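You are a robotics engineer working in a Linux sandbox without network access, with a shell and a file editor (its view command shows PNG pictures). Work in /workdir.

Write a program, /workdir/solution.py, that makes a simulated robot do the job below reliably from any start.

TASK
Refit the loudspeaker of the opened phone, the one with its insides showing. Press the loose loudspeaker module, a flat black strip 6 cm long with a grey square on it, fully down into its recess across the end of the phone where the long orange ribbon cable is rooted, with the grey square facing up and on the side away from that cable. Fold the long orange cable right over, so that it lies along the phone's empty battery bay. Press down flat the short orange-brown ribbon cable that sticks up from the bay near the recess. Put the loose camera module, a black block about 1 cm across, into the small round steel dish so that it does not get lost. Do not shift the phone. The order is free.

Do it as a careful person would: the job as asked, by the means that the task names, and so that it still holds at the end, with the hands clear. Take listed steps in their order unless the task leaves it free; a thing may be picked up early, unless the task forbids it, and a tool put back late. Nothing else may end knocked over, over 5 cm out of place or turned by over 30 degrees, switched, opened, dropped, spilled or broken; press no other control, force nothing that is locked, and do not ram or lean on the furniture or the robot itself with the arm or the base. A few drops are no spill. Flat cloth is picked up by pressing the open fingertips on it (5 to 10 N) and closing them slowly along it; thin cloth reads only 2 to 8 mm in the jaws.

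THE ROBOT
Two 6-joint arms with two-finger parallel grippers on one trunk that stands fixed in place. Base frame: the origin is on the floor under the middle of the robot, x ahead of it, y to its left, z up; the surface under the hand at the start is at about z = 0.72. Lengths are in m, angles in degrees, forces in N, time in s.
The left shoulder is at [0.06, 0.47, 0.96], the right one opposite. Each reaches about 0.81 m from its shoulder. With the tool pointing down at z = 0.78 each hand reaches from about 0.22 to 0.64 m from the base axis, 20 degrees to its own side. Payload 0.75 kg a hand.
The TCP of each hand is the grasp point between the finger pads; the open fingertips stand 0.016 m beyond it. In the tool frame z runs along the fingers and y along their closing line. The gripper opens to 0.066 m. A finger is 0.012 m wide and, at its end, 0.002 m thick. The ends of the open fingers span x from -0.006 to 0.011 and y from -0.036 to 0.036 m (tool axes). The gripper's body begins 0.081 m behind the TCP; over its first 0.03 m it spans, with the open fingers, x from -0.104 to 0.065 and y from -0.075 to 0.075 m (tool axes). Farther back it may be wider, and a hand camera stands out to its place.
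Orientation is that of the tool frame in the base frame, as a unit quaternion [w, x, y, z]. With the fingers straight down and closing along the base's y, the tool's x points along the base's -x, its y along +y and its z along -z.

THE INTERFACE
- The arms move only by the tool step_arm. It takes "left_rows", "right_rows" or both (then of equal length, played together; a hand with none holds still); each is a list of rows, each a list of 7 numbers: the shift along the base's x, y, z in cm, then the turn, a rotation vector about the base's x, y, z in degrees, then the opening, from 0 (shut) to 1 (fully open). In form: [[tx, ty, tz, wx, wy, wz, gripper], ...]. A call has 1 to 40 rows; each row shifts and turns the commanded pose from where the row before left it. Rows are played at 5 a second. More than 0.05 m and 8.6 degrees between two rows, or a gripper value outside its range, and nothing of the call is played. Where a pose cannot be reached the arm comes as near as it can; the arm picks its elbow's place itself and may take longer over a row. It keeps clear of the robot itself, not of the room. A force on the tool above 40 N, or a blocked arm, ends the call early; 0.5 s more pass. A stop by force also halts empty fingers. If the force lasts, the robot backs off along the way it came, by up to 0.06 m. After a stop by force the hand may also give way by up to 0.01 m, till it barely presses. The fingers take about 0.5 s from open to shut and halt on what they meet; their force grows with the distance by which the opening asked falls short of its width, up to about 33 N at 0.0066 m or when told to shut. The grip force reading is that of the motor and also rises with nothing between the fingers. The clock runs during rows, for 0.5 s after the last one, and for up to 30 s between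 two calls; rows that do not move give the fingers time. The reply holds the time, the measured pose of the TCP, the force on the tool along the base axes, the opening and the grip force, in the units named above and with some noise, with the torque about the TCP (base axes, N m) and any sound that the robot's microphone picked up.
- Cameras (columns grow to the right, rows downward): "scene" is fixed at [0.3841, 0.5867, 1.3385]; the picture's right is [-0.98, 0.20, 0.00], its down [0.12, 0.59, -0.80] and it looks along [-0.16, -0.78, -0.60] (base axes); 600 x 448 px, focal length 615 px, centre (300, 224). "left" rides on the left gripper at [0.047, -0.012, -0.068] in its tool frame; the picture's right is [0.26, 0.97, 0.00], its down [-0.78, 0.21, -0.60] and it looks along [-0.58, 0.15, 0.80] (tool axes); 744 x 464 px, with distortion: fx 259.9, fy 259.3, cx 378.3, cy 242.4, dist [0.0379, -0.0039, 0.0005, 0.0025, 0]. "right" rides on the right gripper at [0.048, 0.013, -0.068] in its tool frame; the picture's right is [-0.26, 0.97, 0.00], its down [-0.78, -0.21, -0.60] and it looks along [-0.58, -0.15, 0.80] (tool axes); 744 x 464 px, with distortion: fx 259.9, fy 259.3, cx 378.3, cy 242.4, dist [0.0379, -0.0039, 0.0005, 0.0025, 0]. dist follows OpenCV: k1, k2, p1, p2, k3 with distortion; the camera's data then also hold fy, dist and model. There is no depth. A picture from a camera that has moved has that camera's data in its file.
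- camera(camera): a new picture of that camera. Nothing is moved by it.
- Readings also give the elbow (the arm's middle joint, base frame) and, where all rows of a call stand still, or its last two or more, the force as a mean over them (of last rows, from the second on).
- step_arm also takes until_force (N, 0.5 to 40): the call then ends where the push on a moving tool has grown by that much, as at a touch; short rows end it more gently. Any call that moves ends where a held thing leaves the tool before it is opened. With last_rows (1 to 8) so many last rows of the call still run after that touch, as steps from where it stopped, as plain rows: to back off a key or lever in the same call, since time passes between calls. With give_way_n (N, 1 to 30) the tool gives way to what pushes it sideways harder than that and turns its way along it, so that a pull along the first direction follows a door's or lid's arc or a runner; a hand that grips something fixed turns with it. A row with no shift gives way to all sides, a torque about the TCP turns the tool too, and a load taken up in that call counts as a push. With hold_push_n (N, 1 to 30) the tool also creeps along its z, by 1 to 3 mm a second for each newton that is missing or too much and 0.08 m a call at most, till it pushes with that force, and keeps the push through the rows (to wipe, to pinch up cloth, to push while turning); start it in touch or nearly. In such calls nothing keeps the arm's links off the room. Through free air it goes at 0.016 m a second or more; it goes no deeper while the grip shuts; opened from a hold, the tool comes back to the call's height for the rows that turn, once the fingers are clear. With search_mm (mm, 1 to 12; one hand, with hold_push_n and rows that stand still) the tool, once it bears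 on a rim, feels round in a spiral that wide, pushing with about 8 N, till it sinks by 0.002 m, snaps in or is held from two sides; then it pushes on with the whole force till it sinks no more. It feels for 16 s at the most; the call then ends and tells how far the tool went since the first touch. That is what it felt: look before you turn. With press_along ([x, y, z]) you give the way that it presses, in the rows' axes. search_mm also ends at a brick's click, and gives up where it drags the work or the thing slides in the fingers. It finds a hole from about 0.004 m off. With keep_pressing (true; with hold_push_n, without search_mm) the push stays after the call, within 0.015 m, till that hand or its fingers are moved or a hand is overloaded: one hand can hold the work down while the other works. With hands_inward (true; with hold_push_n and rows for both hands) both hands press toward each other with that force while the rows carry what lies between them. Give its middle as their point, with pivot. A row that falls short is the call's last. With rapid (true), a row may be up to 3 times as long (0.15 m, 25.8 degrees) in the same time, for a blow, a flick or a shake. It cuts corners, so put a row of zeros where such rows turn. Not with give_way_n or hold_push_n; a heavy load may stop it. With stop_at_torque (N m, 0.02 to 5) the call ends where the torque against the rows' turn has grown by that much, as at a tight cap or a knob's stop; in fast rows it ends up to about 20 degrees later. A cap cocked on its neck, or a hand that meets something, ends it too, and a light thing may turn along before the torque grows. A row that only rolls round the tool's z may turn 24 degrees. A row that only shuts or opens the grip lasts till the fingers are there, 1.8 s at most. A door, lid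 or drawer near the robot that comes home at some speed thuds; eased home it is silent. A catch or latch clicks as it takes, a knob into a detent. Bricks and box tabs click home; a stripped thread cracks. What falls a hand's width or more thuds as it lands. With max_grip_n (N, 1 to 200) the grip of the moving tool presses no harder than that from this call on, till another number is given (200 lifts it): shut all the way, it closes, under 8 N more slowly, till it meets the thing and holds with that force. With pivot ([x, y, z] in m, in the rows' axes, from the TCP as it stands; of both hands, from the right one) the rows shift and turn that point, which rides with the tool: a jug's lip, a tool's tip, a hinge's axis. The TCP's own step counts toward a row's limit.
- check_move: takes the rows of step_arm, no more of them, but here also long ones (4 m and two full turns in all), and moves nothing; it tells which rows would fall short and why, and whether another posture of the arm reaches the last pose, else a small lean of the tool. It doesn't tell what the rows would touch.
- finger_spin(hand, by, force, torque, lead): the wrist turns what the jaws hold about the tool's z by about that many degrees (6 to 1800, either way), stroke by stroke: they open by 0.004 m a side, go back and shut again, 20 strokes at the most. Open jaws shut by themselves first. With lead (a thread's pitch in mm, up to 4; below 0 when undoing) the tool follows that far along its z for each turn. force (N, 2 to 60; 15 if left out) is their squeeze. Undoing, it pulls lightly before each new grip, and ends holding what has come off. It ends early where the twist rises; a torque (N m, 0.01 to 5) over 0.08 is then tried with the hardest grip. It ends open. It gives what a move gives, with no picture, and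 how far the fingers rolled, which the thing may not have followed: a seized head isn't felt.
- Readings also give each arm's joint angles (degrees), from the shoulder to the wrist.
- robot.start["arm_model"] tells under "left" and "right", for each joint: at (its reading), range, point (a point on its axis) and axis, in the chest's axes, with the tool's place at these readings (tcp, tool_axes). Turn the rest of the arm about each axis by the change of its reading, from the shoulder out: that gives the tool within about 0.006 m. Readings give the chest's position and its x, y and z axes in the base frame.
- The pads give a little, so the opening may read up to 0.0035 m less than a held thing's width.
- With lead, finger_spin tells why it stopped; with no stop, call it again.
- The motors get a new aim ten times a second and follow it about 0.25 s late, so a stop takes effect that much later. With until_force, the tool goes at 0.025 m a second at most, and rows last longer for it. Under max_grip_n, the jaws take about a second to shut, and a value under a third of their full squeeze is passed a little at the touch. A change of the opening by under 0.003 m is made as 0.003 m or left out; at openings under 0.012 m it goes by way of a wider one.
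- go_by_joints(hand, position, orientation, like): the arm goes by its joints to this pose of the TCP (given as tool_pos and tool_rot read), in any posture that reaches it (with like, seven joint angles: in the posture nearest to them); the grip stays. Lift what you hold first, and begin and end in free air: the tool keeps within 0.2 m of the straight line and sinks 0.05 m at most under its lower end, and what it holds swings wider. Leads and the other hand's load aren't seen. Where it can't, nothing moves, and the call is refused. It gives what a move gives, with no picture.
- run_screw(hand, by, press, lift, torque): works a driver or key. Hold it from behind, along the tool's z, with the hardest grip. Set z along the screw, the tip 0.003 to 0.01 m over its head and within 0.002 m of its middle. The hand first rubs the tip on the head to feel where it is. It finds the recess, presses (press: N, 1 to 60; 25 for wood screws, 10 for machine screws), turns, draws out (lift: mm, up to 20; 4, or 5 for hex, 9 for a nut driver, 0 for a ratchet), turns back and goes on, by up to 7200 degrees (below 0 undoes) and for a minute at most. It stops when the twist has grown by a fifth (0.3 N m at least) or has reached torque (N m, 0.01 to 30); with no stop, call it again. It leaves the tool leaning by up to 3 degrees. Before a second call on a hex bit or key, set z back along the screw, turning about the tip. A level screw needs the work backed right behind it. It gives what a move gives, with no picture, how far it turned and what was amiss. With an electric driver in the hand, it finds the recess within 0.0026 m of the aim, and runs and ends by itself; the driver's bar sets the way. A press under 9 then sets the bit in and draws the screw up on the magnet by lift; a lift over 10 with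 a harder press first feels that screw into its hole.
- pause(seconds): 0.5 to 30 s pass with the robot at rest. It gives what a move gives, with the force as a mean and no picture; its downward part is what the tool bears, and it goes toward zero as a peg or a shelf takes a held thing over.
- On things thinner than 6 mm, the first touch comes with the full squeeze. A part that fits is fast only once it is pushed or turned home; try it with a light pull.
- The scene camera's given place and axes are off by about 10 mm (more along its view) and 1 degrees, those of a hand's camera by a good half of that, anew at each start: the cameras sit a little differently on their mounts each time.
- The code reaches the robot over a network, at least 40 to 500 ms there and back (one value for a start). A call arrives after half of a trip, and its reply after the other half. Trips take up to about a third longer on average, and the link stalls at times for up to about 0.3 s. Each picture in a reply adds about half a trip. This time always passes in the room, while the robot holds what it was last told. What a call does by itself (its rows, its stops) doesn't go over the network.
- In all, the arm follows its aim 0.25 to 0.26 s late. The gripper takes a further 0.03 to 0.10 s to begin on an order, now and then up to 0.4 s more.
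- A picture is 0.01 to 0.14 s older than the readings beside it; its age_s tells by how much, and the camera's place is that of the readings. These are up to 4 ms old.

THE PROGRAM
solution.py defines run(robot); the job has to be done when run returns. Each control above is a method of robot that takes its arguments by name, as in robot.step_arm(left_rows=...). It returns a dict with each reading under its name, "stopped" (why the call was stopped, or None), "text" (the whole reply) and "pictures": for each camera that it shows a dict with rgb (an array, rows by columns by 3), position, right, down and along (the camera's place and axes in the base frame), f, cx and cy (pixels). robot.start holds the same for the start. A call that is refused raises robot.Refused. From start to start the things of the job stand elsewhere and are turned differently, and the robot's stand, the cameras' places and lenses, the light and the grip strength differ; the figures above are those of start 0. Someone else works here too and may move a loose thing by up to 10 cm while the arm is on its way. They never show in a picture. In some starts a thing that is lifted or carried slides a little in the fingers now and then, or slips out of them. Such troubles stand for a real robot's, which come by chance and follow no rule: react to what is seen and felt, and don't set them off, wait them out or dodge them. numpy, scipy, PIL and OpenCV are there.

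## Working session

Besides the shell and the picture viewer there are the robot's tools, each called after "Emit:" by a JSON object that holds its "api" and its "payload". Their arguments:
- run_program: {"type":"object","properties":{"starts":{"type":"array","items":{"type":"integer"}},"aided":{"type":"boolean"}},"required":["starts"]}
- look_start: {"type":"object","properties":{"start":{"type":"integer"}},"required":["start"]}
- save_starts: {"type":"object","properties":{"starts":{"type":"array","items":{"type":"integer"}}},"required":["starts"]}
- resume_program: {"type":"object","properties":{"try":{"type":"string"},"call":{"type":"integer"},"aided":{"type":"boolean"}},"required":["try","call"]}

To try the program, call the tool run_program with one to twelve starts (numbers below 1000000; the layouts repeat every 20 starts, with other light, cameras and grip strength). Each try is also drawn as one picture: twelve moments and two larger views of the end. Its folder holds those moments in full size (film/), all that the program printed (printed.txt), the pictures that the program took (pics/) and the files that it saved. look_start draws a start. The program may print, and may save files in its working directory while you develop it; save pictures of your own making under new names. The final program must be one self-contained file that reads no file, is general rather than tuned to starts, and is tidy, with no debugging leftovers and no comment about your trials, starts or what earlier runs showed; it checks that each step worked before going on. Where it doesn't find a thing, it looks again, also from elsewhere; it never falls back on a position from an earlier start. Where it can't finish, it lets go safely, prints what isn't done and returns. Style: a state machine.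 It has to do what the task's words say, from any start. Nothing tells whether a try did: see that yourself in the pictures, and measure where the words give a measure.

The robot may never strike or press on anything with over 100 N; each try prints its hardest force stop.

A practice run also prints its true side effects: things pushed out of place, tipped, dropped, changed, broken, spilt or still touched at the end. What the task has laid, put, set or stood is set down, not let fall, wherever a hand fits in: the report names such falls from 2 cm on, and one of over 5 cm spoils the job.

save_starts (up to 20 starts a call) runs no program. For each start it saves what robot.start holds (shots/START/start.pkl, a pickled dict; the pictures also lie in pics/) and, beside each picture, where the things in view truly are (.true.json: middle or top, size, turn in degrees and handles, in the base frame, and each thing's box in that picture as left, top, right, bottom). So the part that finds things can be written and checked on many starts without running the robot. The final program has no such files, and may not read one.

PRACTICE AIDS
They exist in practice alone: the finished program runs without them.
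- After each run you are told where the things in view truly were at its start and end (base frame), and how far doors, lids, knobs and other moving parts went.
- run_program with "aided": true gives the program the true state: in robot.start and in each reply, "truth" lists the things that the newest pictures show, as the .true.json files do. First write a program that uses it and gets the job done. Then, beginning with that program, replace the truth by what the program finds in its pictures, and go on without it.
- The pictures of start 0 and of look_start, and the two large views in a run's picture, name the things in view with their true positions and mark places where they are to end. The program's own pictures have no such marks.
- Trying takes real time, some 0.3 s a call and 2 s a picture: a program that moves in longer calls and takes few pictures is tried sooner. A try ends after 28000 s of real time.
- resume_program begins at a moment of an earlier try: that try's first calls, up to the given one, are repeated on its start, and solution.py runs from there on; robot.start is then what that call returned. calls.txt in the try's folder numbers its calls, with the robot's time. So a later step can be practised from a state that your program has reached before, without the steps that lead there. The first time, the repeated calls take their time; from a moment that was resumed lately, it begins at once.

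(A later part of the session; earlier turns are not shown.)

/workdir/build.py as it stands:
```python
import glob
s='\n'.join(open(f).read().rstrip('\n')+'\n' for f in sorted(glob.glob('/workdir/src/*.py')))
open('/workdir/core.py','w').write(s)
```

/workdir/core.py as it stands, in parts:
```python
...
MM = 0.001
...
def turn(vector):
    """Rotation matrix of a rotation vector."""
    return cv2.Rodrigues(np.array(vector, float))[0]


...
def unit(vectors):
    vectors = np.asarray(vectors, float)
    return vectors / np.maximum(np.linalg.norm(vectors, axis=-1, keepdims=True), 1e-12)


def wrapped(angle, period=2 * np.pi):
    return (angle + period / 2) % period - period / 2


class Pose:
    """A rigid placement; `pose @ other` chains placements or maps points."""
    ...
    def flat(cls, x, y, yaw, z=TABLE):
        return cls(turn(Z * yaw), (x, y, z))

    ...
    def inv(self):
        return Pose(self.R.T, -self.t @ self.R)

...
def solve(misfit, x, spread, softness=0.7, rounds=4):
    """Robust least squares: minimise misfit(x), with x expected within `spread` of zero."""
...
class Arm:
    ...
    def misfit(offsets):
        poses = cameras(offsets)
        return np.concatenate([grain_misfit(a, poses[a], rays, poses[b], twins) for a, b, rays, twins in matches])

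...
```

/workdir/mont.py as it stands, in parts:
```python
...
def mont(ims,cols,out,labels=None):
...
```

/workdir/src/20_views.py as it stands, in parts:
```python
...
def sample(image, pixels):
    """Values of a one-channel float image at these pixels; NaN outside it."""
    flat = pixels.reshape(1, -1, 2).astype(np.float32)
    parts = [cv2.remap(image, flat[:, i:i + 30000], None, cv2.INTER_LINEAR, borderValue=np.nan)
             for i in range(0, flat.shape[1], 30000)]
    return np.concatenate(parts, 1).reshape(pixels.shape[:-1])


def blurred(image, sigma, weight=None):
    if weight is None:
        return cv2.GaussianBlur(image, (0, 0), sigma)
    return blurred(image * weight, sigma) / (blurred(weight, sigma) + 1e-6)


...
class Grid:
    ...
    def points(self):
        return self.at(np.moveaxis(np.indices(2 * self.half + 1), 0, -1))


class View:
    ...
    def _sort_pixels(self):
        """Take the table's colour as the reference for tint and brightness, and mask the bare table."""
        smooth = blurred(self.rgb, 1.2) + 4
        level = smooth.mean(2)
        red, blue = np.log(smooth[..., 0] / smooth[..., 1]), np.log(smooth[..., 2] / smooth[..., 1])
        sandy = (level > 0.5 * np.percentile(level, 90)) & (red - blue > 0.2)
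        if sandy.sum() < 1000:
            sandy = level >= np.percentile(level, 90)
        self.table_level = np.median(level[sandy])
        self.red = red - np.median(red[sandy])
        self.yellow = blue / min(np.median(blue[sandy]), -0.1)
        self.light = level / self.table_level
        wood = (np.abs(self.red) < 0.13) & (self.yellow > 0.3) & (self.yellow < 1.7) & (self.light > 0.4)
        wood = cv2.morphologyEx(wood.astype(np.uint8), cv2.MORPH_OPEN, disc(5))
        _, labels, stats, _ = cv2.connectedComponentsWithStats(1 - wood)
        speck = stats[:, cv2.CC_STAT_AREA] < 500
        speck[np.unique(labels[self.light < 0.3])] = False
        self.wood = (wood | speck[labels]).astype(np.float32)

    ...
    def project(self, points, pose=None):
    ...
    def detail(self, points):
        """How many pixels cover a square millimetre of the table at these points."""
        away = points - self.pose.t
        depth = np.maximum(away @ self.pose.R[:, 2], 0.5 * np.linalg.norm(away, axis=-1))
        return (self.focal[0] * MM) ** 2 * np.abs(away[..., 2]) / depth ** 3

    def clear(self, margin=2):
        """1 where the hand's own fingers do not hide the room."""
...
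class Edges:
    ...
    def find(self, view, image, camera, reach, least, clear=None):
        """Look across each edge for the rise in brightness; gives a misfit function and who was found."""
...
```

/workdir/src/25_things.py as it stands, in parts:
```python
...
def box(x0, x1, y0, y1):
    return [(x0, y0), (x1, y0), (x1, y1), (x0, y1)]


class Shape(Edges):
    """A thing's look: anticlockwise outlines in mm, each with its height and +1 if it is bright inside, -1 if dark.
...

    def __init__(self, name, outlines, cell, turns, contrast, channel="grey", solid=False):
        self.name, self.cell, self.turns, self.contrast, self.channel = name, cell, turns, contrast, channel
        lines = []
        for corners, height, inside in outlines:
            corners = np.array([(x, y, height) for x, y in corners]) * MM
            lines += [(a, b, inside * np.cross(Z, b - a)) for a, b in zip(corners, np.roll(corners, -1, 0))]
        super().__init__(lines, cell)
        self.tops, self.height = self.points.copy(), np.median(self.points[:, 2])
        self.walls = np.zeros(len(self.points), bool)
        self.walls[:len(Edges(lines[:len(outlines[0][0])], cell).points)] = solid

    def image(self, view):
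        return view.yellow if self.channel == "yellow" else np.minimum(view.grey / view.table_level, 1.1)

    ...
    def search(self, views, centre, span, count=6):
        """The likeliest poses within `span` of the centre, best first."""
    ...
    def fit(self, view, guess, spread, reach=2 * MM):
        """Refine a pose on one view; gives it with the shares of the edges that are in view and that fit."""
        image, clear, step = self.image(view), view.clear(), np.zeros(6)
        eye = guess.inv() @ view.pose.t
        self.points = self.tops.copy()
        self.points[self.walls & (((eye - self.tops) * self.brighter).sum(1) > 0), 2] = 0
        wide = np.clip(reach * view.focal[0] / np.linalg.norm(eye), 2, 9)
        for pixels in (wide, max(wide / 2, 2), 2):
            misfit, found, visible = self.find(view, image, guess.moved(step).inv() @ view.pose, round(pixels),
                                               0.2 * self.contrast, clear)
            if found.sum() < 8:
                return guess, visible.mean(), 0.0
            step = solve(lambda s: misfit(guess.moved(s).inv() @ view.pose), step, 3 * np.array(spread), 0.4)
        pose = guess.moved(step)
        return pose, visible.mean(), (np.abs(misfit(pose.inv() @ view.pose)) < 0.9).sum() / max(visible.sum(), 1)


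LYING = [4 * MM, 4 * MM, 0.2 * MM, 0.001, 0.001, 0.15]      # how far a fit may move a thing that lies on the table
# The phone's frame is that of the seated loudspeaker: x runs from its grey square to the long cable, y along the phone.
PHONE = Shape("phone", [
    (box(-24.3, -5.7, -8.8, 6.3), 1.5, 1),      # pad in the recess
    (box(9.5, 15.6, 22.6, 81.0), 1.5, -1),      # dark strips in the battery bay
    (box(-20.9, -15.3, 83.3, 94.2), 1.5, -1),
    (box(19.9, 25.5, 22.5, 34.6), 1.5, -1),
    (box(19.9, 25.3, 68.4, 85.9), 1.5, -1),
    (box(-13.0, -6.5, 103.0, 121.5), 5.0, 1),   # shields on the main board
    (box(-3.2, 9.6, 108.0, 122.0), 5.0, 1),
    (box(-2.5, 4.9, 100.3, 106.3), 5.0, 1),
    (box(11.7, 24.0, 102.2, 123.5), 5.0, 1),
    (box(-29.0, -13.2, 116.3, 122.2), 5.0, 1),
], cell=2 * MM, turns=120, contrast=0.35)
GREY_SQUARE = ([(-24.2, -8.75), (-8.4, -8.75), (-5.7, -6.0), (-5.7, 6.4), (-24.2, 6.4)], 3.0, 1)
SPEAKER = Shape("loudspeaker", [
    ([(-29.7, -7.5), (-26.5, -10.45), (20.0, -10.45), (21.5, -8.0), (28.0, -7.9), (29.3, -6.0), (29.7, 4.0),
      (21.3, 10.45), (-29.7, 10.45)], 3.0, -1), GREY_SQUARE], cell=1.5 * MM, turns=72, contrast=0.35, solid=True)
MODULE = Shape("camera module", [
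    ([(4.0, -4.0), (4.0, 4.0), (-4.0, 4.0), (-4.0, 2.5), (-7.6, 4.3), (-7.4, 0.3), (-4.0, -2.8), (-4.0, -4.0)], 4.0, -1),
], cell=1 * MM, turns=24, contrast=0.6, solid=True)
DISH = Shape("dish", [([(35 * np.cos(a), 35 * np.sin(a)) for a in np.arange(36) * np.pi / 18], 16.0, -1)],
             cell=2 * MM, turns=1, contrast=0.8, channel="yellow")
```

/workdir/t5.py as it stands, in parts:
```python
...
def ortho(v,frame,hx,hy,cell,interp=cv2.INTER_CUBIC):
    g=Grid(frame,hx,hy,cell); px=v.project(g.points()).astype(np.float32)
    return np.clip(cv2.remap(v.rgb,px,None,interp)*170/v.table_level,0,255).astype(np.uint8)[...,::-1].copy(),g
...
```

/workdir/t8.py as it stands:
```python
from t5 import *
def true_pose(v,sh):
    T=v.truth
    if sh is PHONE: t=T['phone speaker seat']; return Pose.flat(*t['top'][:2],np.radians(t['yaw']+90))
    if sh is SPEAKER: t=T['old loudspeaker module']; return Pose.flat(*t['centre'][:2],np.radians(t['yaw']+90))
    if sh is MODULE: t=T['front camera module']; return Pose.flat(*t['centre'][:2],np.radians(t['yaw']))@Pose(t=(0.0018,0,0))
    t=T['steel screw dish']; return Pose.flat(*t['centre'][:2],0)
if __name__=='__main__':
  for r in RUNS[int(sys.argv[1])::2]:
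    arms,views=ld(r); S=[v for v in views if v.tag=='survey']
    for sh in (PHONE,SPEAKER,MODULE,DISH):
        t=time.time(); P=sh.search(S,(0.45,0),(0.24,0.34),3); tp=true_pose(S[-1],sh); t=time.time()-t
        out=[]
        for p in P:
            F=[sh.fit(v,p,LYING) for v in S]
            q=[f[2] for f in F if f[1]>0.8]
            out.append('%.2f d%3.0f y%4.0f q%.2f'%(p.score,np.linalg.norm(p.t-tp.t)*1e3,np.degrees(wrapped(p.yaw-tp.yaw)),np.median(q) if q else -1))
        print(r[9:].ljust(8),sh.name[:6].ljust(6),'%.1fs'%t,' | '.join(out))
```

```bash
cd /workdir && cat > t9.py <<'E'
from t8 import *
ims=[]
for r in RUNS:
    arms,views=ld(r); S=[v for v in views if v.tag=='survey']
    for v in S:
        im,g=ortho(v,true_pose(v,MODULE)@Pose(t=(0,0,0.004)),0.018,0.018,0.0003); ims.append(im)
mont(ims,12,'v/m.png')
E
python3 t9.py
```

```text
(no output)
```

View /workdir/v/m.png

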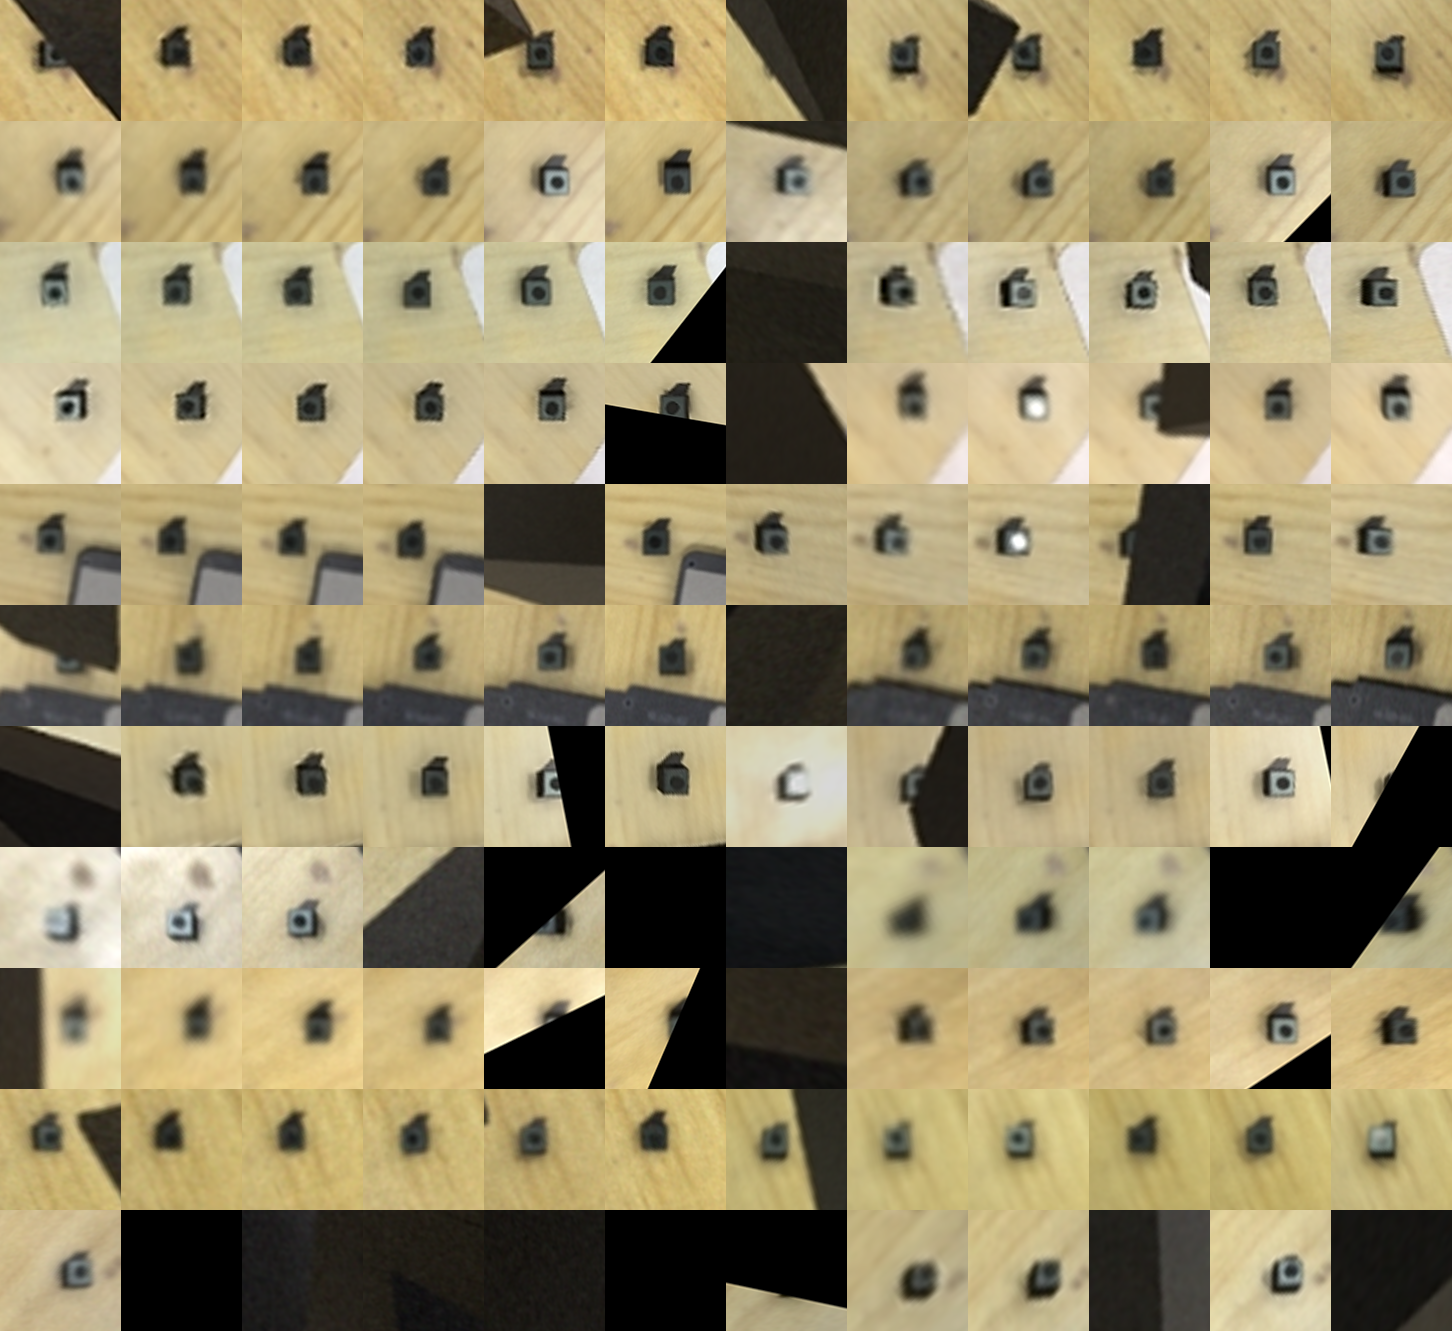

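```bash
cd /workdir && python3 - <<'E'
p='/workdir/src/20_views.py'; s=open(p).read()
s=s.replace("        self.light = level / self.table_level\n","""        self.light = level / self.table_level
        tan = blurred(self.rgb[..., :2].mean(2) - self.rgb[..., 2], 0.7)
        self.tan = np.clip(tan / max(np.median(tan[sandy]), 10), -0.2, 1)
""")
open(p,'w').write(s)
p='/workdir/src/25_things.py'; s=open(p).read()
s=s.replace('view.yellow if self.channel == "yellow"','view.tan if self.channel == "tan"')
s=s.replace('turns=24, contrast=0.6, solid=True','turns=24, contrast=0.6, channel="tan", solid=True').replace('contrast=0.8, channel="yellow"','contrast=0.6, channel="tan"')
open(p,'w').write(s)
E
python3 build.py; sed -i 's/for sh in (PHONE,SPEAKER,MODULE,DISH):/for sh in (MODULE,DISH):/' t8.py; export OMP_NUM_THREADS=1 OPENBLAS_NUM_THREADS=1; (python3 t8.py 0 > /tmp/a & python3 t8.py 1 >/tmp/b; wait); cat /tmp/a /tmp/b | sort -k2,2 -s
```

```text
start1   camera 1.1s 0.72 d  2 y  -9 q0.95 | 0.60 d 44 y  66 q0.62 | 0.50 d 91 y-174 q0.48
start3   camera 1.0s 0.54 d125 y -15 q0.61 | 0.49 d124 y  30 q0.57 | 0.46 d251 y  15 q0.44
start8   camera 0.9s 0.57 d 59 y -12 q0.59 | 0.56 d  5 y   3 q0.60 | 0.49 d166 y -12 q0.56
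start0   camera 1.1s 0.76 d  3 y   4 q0.85 | 0.59 d124 y   4 q0.63 | 0.51 d129 y-176 q0.39
start2   camera 1.2s 0.62 d 68 y-180 q0.60 | 0.54 d  5 y   0 q0.57 | 0.51 d 70 y   0 q0.53
start4   camera 1.0s 0.74 d  4 y   9 q0.80 | 0.54 d147 y  54 q0.54 | 0.51 d  9 y-156 q0.59
start1   dish   0.2s 0.45 d128 y   0 q0.28 | 0.39 d158 y   0 q0.08 | 0.38 d  1 y   0 q0.10
start3   dish   0.1s 0.75 d  6 y   0 q0.31 | 0.38 d434 y   0 q0.19 | 0.38 d283 y   0 q0.08
start8   dish   0.1s 0.41 d214 y   0 q0.20 | 0.37 d155 y   0 q0.28 | 0.36 d234 y   0 q0.16
start0   dish   0.1s 0.87 d  4 y   0 q0.70 | 0.43 d260 y   0 q0.23 | 0.42 d119 y   0 q0.27
start2   dish   0.1s 0.78 d  4 y   0 q0.71 | 0.42 d 95 y   0 q0.29 | 0.37 d138 y   0 q0.17
start4   dish   0.1s 0.79 d  4 y   0 q0.51 | 0.41 d145 y   0 q0.21 | 0.35 d261 y   0 q0.11
start10  camera 0.9s 0.61 d  4 y  -6 q0.85 | 0.57 d 66 y -51 q0.60 | 0.47 d169 y 129 q0.46
start12  camera 1.0s 0.70 d  3 y   5 q0.83 | 0.59 d 36 y -70 q0.61 | 0.51 d  6 y-175 q0.56
start19  camera 0.9s 0.60 d  3 y   8 q0.82 | 0.59 d 31 y  53 q0.54 | 0.50 d 31 y-127 q0.41
start11  camera 1.0s 0.61 d  6 y  -2 q0.90 | 0.56 d 69 y -92 q0.65 | 0.47 d214 y 118 q0.37
start17  camera 1.0s 0.71 d  3 y   5 q0.80 | 0.55 d 65 y-160 q0.59 | 0.48 d 69 y  35 q0.38
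start10  dish   0.1s 0.81 d  5 y   0 q0.54 | 0.37 d243 y   0 q0.10 | 0.35 d122 y   0 q0.30
start12  dish   0.1s 0.88 d  4 y   0 q0.62 | 0.43 d102 y   0 q0.25 | 0.38 d256 y   0 q0.03
start19  dish   0.1s 0.72 d  1 y   0 q0.36 | 0.39 d132 y   0 q0.32 | 0.35 d172 y   0 q0.10
start11  dish   0.1s 0.76 d  7 y   0 q0.75 | 0.41 d194 y   0 q0.31 | 0.36 d208 y   0 q0.25
start17  dish   0.1s 0.84 d  2 y   0 q0.77 | 0.43 d111 y   0 q0.15 | 0.43 d313 y   0 q0.15
```

```bash
cd /workdir && python3 - <<'E'
p='/workdir/src/25_things.py'; s=open(p).read()
s=s.replace('''        return view.tan if self.channel == "tan" else np.minimum(view.grey / view.table_level, 1.1)''','''        """Brightness, mixed with how much the colour is that of the table."""
        return self.tan * view.tan + (1 - self.tan) * np.minimum(view.grey / view.table_level, 1.1)''')
s=s.replace('channel="grey"','tan=0.0').replace('self.contrast, self.channel = name, cell, turns, contrast, channel','self.contrast, self.tan = name, cell, turns, contrast, tan')
s=s.replace('contrast=0.6, channel="tan", solid=True','contrast=0.9, tan=0.5, solid=True').replace('contrast=0.6, channel="tan"','contrast=0.6, tan=1.0')
open(p,'w').write(s)
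E
python3 build.py; cat > t10.py <<'E'
from t8 import *
for r in RUNS[int(sys.argv[1])::2]:
    arms,views=ld(r); S=[v for v in views if v.tag=='survey']
    sh=MODULE
    S=[v for v in S if np.allclose(true_pose(v,sh).t,true_pose(S[-1],sh).t)]
    for tag,V,c,span in [('survey',S,(0.45,0),(0.24,0.34))]+[('close',[v],v.pose.t,(0.15,0.2)) for v in views if v.tag=='front camera module']:
        P=sh.search(V,c,span,3); tp=true_pose(V[-1],sh); out=[]
        for p in P:
            F=[sh.fit(v,p,LYING) for v in V]
            q=[f[2] for f in F if f[1]>0.8]
            L=[np.mean(sample(v.light,v.project(p@np.array([(x,y,4) for x in(-2.5,0,2.5) for y in (-2.5,0,2.5)])*1 if 0 else p@(np.array([(x,y,4) for x in(-2.5,0,2.5) for y in (-2.5,0,2.5)])*MM)))) for v,f in zip(V,F) if f[1]>0.8]
            out.append('%.2f d%3.0f y%4.0f q%.2f L%.2f'%(p.score,np.linalg.norm(p.t-tp.t)*1e3,np.degrees(wrapped(p.yaw-tp.yaw)),np.median(q) if q else -1,np.percentile(L,25) if L else -1))
        print(r[9:].ljust(8),tag.ljust(6),' | '.join(out))
E
export OMP_NUM_THREADS=1 OPENBLAS_NUM_THREADS=1; (python3 t10.py 0 > /tmp/a & python3 t10.py 1 >/tmp/b; wait); cat /tmp/a /tmp/b | sort -k2,2 -s
```

```text
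start1   close  0.73 d  3 y  -9 q0.95 L0.32 | 0.46 d 83 y-174 q0.63 L0.34 | 0.42 d 44 y  -9 q0.32 L0.40
start1   close  0.72 d  3 y  -9 q0.95 L0.29 | 0.45 d 44 y  -9 q0.34 L0.40 | 0.40 d 87 y 171 q0.41 L0.18
start1   close  0.72 d  2 y  -9 q0.98 L0.30 | 0.54 d 90 y 171 q0.00 L0.49 | 0.45 d 95 y  -9 q0.22 L0.47
start1   close  0.72 d  2 y   6 q0.98 L0.28 | 0.46 d 43 y  -9 q0.29 L0.40 | 0.42 d 37 y  81 q0.27 L0.44
start3   close  0.63 d 26 y   1 q0.80 L0.34 | 0.33 d 99 y -59 q0.39 L0.36 | 0.33 d 24 y-134 q0.24 L0.62
start3   close  0.31 d115 y 165 q-1.00 L-1.00 | 0.27 d 97 y-120 q0.00 L0.25 | 0.26 d124 y-105 q0.29 L0.30
start8   close  0.73 d  5 y -12 q0.95 L0.30 | 0.40 d 75 y -87 q0.00 L0.41 | 0.38 d 82 y-177 q0.27 L0.47
start8   close  0.73 d  5 y -12 q0.88 L0.24 | 0.43 d 74 y -87 q0.00 L0.38 | 0.41 d 47 y  93 q0.46 L0.32
start0   close  0.70 d  3 y -11 q1.00 L0.33 | 0.45 d185 y  49 q0.00 L0.63 | 0.37 d154 y -86 q0.00 L0.50
start0   close  0.69 d  3 y -11 q0.90 L0.32 | 0.38 d102 y 139 q0.44 L0.35 | 0.35 d  8 y 169 q0.24 L0.50
start0   close  0.63 d  3 y -11 q0.90 L0.31 | 0.41 d155 y -86 q0.00 L0.47 | 0.35 d155 y-101 q0.00 L0.61
start0   close  0.62 d  4 y -11 q0.63 L0.26 | 0.31 d102 y 139 q0.41 L0.38 | 0.29 d  4 y-116 q0.29 L0.51
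start2   close  0.72 d  4 y   0 q0.95 L0.29 | 0.38 d 38 y 135 q0.41 L0.36 | 0.36 d 53 y -45 q0.46 L0.42
start2   close  0.70 d  4 y   0 q0.88 L0.26 | 0.39 d 38 y 135 q0.34 L0.37 | 0.35 d 31 y   0 q0.37 L0.31
start4   close  0.74 d  4 y  -6 q0.95 L0.37 | 0.43 d134 y-156 q0.49 L0.51 | 0.40 d146 y -66 q0.22 L0.54
start4   close  0.74 d  4 y  -6 q0.76 L0.22 | 0.36 d 50 y 159 q0.29 L0.45 | 0.34 d116 y 144 q0.00 L0.39
start4   close  0.70 d  3 y  -6 q0.83 L0.23 | 0.36 d  8 y 174 q0.46 L0.48 | 0.32 d131 y-111 q0.46 L0.44
start4   close  0.66 d  4 y  -6 q0.68 L0.18 | 0.33 d 50 y 159 q0.27 L0.43 | 0.33 d  7 y 129 q0.17 L0.42
start1   survey 0.52 d  2 y  -9 q0.95 L0.38 | 0.34 d291 y -99 q0.37 L0.83 | 0.34 d 91 y-174 q0.54 L0.56
start3   survey 0.53 d  2 y  -0 q0.80 L0.42 | 0.36 d349 y  30 q0.22 L0.90 | 0.35 d121 y -60 q0.41 L0.47
start8   survey 0.39 d  5 y   3 q0.65 L0.49 | 0.32 d117 y-177 q0.45 L0.45 | 0.31 d 77 y -87 q0.49 L0.49
start0   survey 0.54 d  3 y   4 q0.89 L0.40 | 0.35 d 59 y -41 q0.44 L0.44 | 0.35 d231 y -41 q0.44 L1.00
start2   survey 0.35 d  5 y   0 q0.61 L0.55 | 0.30 d129 y -15 q0.37 L0.43 | 0.30 d237 y -60 q0.39 L0.56
start4   survey 0.49 d  4 y   9 q0.88 L0.42 | 0.32 d  9 y-156 q0.51 L0.55 | 0.32 d134 y -21 q0.43 L0.51
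start10  close  0.61 d  2 y  -6 q0.71 L0.33 | 0.40 d 93 y -81 q0.41 L0.38 | 0.39 d 55 y-141 q0.51 L0.34
start10  close  0.57 d  2 y  -6 q0.63 L0.31 | 0.41 d 93 y -81 q0.37 L0.37 | 0.41 d 57 y-141 q0.54 L0.31
start12  close  0.70 d  4 y -10 q0.88 L0.34 | 0.45 d 54 y-145 q0.29 L0.41 | 0.40 d 60 y 155 q0.24 L0.44
start12  close  0.67 d  3 y -10 q0.61 L0.32 | 0.37 d 54 y  95 q0.49 L0.42 | 0.36 d  6 y-175 q0.41 L0.55
start19  close  0.60 d  3 y  -7 q0.98 L0.29 | 0.41 d 57 y   8 q0.37 L0.43 | 0.37 d149 y 173 q0.34 L0.47
start19  close  0.57 d  4 y  -7 q0.80 L0.28 | 0.42 d 57 y   8 q0.34 L0.44 | 0.39 d149 y 158 q0.27 L0.46
start19  close  0.59 d  3 y  -7 q0.95 L0.36 | 0.42 d 57 y   8 q0.34 L0.47 | 0.37 d 28 y -37 q0.37 L0.40
start19  close  0.59 d  3 y  -7 q0.95 L0.33 | 0.42 d 57 y   8 q0.32 L0.47 | 0.39 d 28 y -37 q0.32 L0.37
start11  close  0.68 d  5 y  -2 q0.90 L0.29 | 0.40 d 86 y-137 q0.41 L0.40 | 0.37 d 67 y 163 q0.51 L0.32
start11  close  0.60 d  5 y  -2 q0.85 L0.26 | 0.39 d 86 y-137 q0.37 L0.37 | 0.36 d 78 y  88 q0.34 L0.34
start17  close  0.63 d  3 y   5 q0.85 L0.36 | 0.40 d 21 y 170 q0.34 L0.41 | 0.37 d 43 y -10 q0.44 L0.42
start17  close  0.59 d  2 y   5 q0.80 L0.37 | 0.40 d 21 y 170 q0.34 L0.39 | 0.37 d 25 y  35 q0.37 L0.37
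start17  close  0.58 d  4 y   5 q0.98 L0.27 | 0.37 d 20 y 170 q0.39 L0.41 | 0.35 d 43 y 125 q0.29 L0.43
start17  close  0.60 d  4 y   5 q0.80 L0.24 | 0.39 d 20 y 170 q0.37 L0.41 | 0.36 d 24 y   5 q0.37 L0.43
start10  survey 0.47 d  4 y  -6 q0.93 L0.44 | 0.35 d337 y 144 q0.39 L0.83 | 0.34 d279 y-126 q0.38 L0.44
start12  survey 0.48 d  3 y   5 q0.88 L0.40 | 0.34 d  6 y-175 q0.59 L0.51 | 0.30 d180 y  65 q0.41 L0.56
start19  survey 0.44 d  2 y   8 q0.83 L0.40 | 0.35 d151 y 158 q0.40 L0.53 | 0.33 d312 y -37 q0.33 L0.49
start11  survey 0.46 d  6 y  -2 q0.93 L0.44 | 0.37 d 86 y-137 q0.44 L0.43 | 0.35 d 80 y  88 q0.41 L0.40
start17  survey 0.47 d  3 y   5 q0.84 L0.40 | 0.34 d 21 y 170 q0.44 L0.45 | 0.33 d 24 y  35 q0.44 L0.42
```

```bash
cd /workdir && python3 - <<'E'
p='/workdir/src/25_things.py'; s=open(p).read()
s=s.replace('''        return pose, visible.mean(), (np.abs(misfit(pose.inv() @ view.pose)) < 0.9).sum() / max(visible.sum(), 1)''','''        close = np.abs(misfit(pose.inv() @ view.pose)) < max(0.9, self.slack * scale)
        return pose, visible.mean(), close.sum() / max(visible.sum(), 1)''')
s=s.replace("        wide = np.clip(reach * view.focal[0] / np.linalg.norm(eye), 2, 9)\n","        scale = view.focal[0] / np.linalg.norm(eye)\n        wide = np.clip(reach * scale, 2, 9)\n")
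s=s.replace("solid=False):","solid=False, slack=0.4 * MM):").replace("        lines = []\n        for corners, height","        self.outlines, self.slack, lines = outlines, slack, []\n        for corners, height")
s=s.replace("contrast=0.6, tan=1.0","contrast=0.6, tan=1.0, slack=1.2 * MM")
open(p,'w').write(s)
E
python3 build.py; cat > t11.py <<'E'
from t8 import *
sh={'p':PHONE,'s':SPEAKER,'m':MODULE,'d':DISH}[sys.argv[1]]
data=[]
for r in RUNS:
    arms,views=ld(r)
    for v in views:
        tp=true_pose(v,sh)
        if v.detail(tp.t)<(1.0 if sh is PHONE else 2.0): continue
        P=sh.search([v],tp.t,(0.1,0.1),1)
        if not P or np.linalg.norm(P[0].t-tp.t)>0.012: continue
        p,vis,q=sh.fit(v,P[0],LYING)
        if vis>0.7 and q>0.6:
            for k in ('rgb','red','yellow','wood','light'): delattr(v,k)
            data.append([v,p])
print(len(data))
out=[(np.array(c,float),h,i) for c,h,i in sh.outlines]
for it in range(4):
    S=Shape('x',[(c.tolist(),h,i) for c,h,i in out],sh.cell,1,sh.contrast,sh.tan,sh.walls.any())
    idx=[];oid=[]
    e=0
    for k,(c,h,i) in enumerate(out):
        for a,b in zip(c,np.roll(c,-1,0)):
            n=max(2,round(np.linalg.norm(b-a)*MM/sh.cell)); idx+=[e]*n; oid+=[k]*n; e+=1
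    idx=np.array(idx);oid=np.array(oid); A=[];B=[];Q=[]
    for d in data:
        v=d[0]; p,vis,q=S.fit(v,Pose.flat(*d[1].t[:2],d[1].yaw),[4*MM,4*MM,0.2*MM,0.001,0.001,0.15],1*MM); d[1]=p; Q.append(q)
        cam=p.inv()@v.pose; mis,found,_=S.find(v,S.image(v),cam,2,0.2*S.contrast,v.clear()); r=mis(cam); base=S.points.copy()
        S.points=base+1e-5*S.brighter; jn=(mis(cam)-r)/1e-2
        S.points=base+1e-5*Z*(base[:,2:]>0); jz=(mis(cam)-r)/1e-2; S.points=base
        J=np.zeros((len(r),e+len(out))); J[np.arange(len(r)),idx[found]]=jn; J[np.arange(len(r)),e+oid[found]]=jz
        w=1/np.sqrt(1+(r/0.4)**2); A.append(J*w[:,None]); B.append(r*w)
    A=np.vstack(A);B=np.concatenate(B); x=-np.linalg.solve(A.T@A+np.eye(A.shape[1])*1,A.T@B)
    print(it,'rms',np.sqrt((B**2).mean()).round(3),'q',np.mean(Q).round(3),np.min(Q).round(2)); e0=0; new=[]
    for k,(c,h,i) in enumerate(out):
        n=len(c); N=np.array([i*np.cross(Z,np.r_[unit(b-a),0])[:2] for a,b in zip(c,np.roll(c,-1,0))]); D=(N*c).sum(1)+x[e0:e0+n]; e0+=n
        c2=np.array([np.linalg.solve(N[[j-1,j]].T@N[[j-1,j]]+0.02*np.eye(2),N[[j-1,j]].T@D[[j-1,j]]+0.02*c[j]) for j in range(n)])
        new.append((c2,h+x[e+k],i))
    out=new
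for c,h,i in out:
    print(('box',c[[0,1],0].round(1).tolist(),c[[1,2],1].round(1).tolist()) if len(c)==4 else (c.round(1).tolist() if len(c)<20 else np.hypot(*c.T).mean()),round(h,2),i)
E
export OMP_NUM_THREADS=1 OPENBLAS_NUM_THREADS=1; (python3 t11.py p > /tmp/a & (python3 t11.py s; python3 t11.py m; python3 t11.py d) >/tmp/b; wait); cat /tmp/a /tmp/b
```

```text
77
0 rms 0.239 q 0.892 0.79
1 rms 0.189 q 0.98 0.91
2 rms 0.167 q 0.989 0.96
3 rms 0.162 q 0.99 0.96
('box', [-24.6, -5.7], [-8.3, 6.8]) 1.59 1
('box', [9.4, 15.9], [23.1, 81.7]) 1.53 -1
('box', [-21.1, -15.1], [84.0, 95.1]) 1.53 -1
('box', [19.9, 25.3], [22.9, 34.9]) 1.51 -1
('box', [20.2, 25.3], [69.0, 86.6]) 1.48 -1
('box', [-13.2, -6.5], [102.4, 121.2]) 5.09 1
('box', [-3.6, 9.6], [107.5, 121.6]) 5.11 1
('box', [-2.8, 4.8], [99.6, 105.9]) 4.75 1
('box', [11.6, 24.2], [101.5, 123.2]) 4.9 1
('box', [-29.9, -13.8], [115.9, 122.1]) 5.14 1
58
0 rms 0.189 q 0.976 0.7
1 rms 0.148 q 0.987 0.7
2 rms 0.14 q 0.988 0.71
3 rms 0.14 q 0.988 0.7
[[-29.9, -7.5], [-26.6, -10.5], [19.7, -10.5], [21.2, -8.1], [27.7, -8.0], [29.4, -5.6], [29.7, 3.9], [21.2, 10.5], [-29.9, 10.5]] 2.8 -1
[[-24.1, -8.6], [-8.0, -8.6], [-5.5, -6.0], [-5.5, 6.5], [-24.1, 6.5]] 3.21 1
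48
0 rms 0.245 q 0.84 0.61
1 rms 0.212 q 0.878 0.68
2 rms 0.202 q 0.883 0.71
3 rms 0.198 q 0.889 0.71
[[3.9, -4.0], [3.9, 3.9], [-3.8, 3.9], [-3.8, 2.5], [-7.5, 4.3], [-7.3, 0.3], [-3.9, -2.7], [-3.9, -4.0]] 3.27 -1
26
0 rms 0.239 q 0.935 0.62
1 rms 0.23 q 0.946 0.81
2 rms 0.226 q 0.947 0.81
3 rms 0.222 q 0.946 0.82
35.14453863752622 16.07 -1
```

```bash
cd /workdir && python3 - <<'E'
p='/workdir/src/25_things.py'; s=open(p).read()
a=s.index('PHONE = Shape'); b=s.index('DISH = Shape')
s=s[:a]+'''PHONE = Shape("phone", [
    (box(-24.2, -5.4, -8.6, 6.5), 1.5, 1),      # pad in the recess
    (box(9.7, 16.2, 22.8, 81.4), 1.5, -1),      # dark strips in the battery bay
    (box(-20.8, -14.8, 83.7, 94.8), 1.5, -1),
    (box(20.2, 25.6, 22.6, 34.6), 1.5, -1),
    (box(20.5, 25.6, 68.7, 86.3), 1.5, -1),
    (box(-12.9, -6.2, 102.1, 120.9), 5.1, 1),   # shields on the main board
    (box(-3.3, 9.9, 107.2, 121.3), 5.1, 1),
    (box(-2.5, 5.1, 99.3, 105.6), 4.8, 1),
    (box(11.9, 24.5, 101.2, 122.9), 4.9, 1),
    (box(-29.6, -13.5, 115.6, 121.8), 5.1, 1),
], cell=2 * MM, turns=120, contrast=0.35)
SPEAKER_OUTLINE = [(-29.8, -7.5), (-26.5, -10.5), (19.8, -10.5), (21.3, -8.1), (27.8, -8), (29.5, -5.6), (29.8, 3.9),
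                   (21.3, 10.5), (-29.8, 10.5)]
GREY_SQUARE = [(-24, -8.6), (-7.9, -8.6), (-5.4, -6), (-5.4, 6.5), (-24, 6.5)]
SPEAKER = Shape("loudspeaker", [(SPEAKER_OUTLINE, 2.8, -1), (GREY_SQUARE, 3.2, 1)],
                cell=1.5 * MM, turns=72, contrast=0.35, solid=True)
MODULE_OUTLINE = [(3.9, -3.9), (3.9, 3.9), (-3.8, 3.9), (-3.8, 2.5), (-7.5, 4.3), (-7.3, 0.3), (-3.9, -2.7), (-3.9, -3.9)]
MODULE = Shape("camera module", [(MODULE_OUTLINE, 3.3, -1)], cell=1 * MM, turns=24, contrast=0.9, tan=0.5, solid=True)
'''+s[b:]
s+='''

class Cable:
    """A ribbon hinged on the phone. Its angle counts from lying flat along the bay."""

    def __init__(self, name, root, hinge_yaw, skew, length, width):
        self.name, self.skew, self.length, self.width = name, skew, length, width
        self.hinge = Pose(turn(Z * hinge_yaw), np.array(root) * MM)

    def point(self, distance, angle):
        """A point of the ribbon's middle line, in the phone's frame."""
        return self.hinge @ np.multiply.outer(distance, (self.skew, np.cos(angle), np.sin(angle)))


LONG_CABLE = Cable("long cable", (28.8, 12, 7), np.radians(9.5), 0.15, 88 * MM, 10 * MM)
SHORT_CABLE = Cable("short cable", (-22, 13, 3), 0, 0, 40 * MM, 10 * MM)
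'''
open(p,'w').write(s)
E
python3 build.py; cat > t12.py <<'E'
from t8 import *
ims=[]
for r in ['runs/007_start1','runs/009_start11']:
    arms,views=ld(r)
    for v in [views[0],views[1],views[5],[v for v in views if v.tag=='phone speaker seat'][0]]:
        p=PHONE.search([v],true_pose(v,PHONE).t,(0.1,0.15),1)[0]; p,vis,q=PHONE.fit(v,p,LYING)
        K=3; im=cv2.resize(np.clip(v.rgb*170/v.table_level,0,255).astype(np.uint8)[...,::-1],None,fx=K,fy=K,interpolation=cv2.INTER_CUBIC)
        def dot(P,c):
            for u in v.project(p@np.atleast_2d(P)): cv2.circle(im,tuple(np.round((u+0.5)*K).astype(int)),2,c,-1)
        C=LONG_CABLE; a=np.radians(120); P=C.point(np.arange(0,37,6)*MM,a); dot(P,(255,0,0))
        P=P[-1]+C.point(np.arange(0,27,6.5)*MM,a+np.radians(7.1))-C.hinge.t; dot(P,(0,255,0))
        P=P[-1]+C.point(np.arange(0,31,5)*MM,a+np.radians(18.1))-C.hinge.t; dot(P,(255,0,255))
        dot(SHORT_CABLE.point(np.arange(0,41,10)*MM,np.radians(52)),(0,255,255))
        c=np.round(v.project(p@np.array([0.012,-0.005,0.03]))*K).astype(int); im=np.pad(im,((300,300),(300,300),(0,0)))
        ims.append(im[c[1]+300-240:c[1]+300+240,c[0]+300-190:c[0]+300+190] if v.tag=='survey' else cv2.resize(im[c[1]+300-300:c[1]+300+300,max(c[0]+300-250,0):c[0]+300+350],(380,380)))
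mont(ims,4,'v/m.png')
E
python3 t12.py
```

```text
(no output)
```

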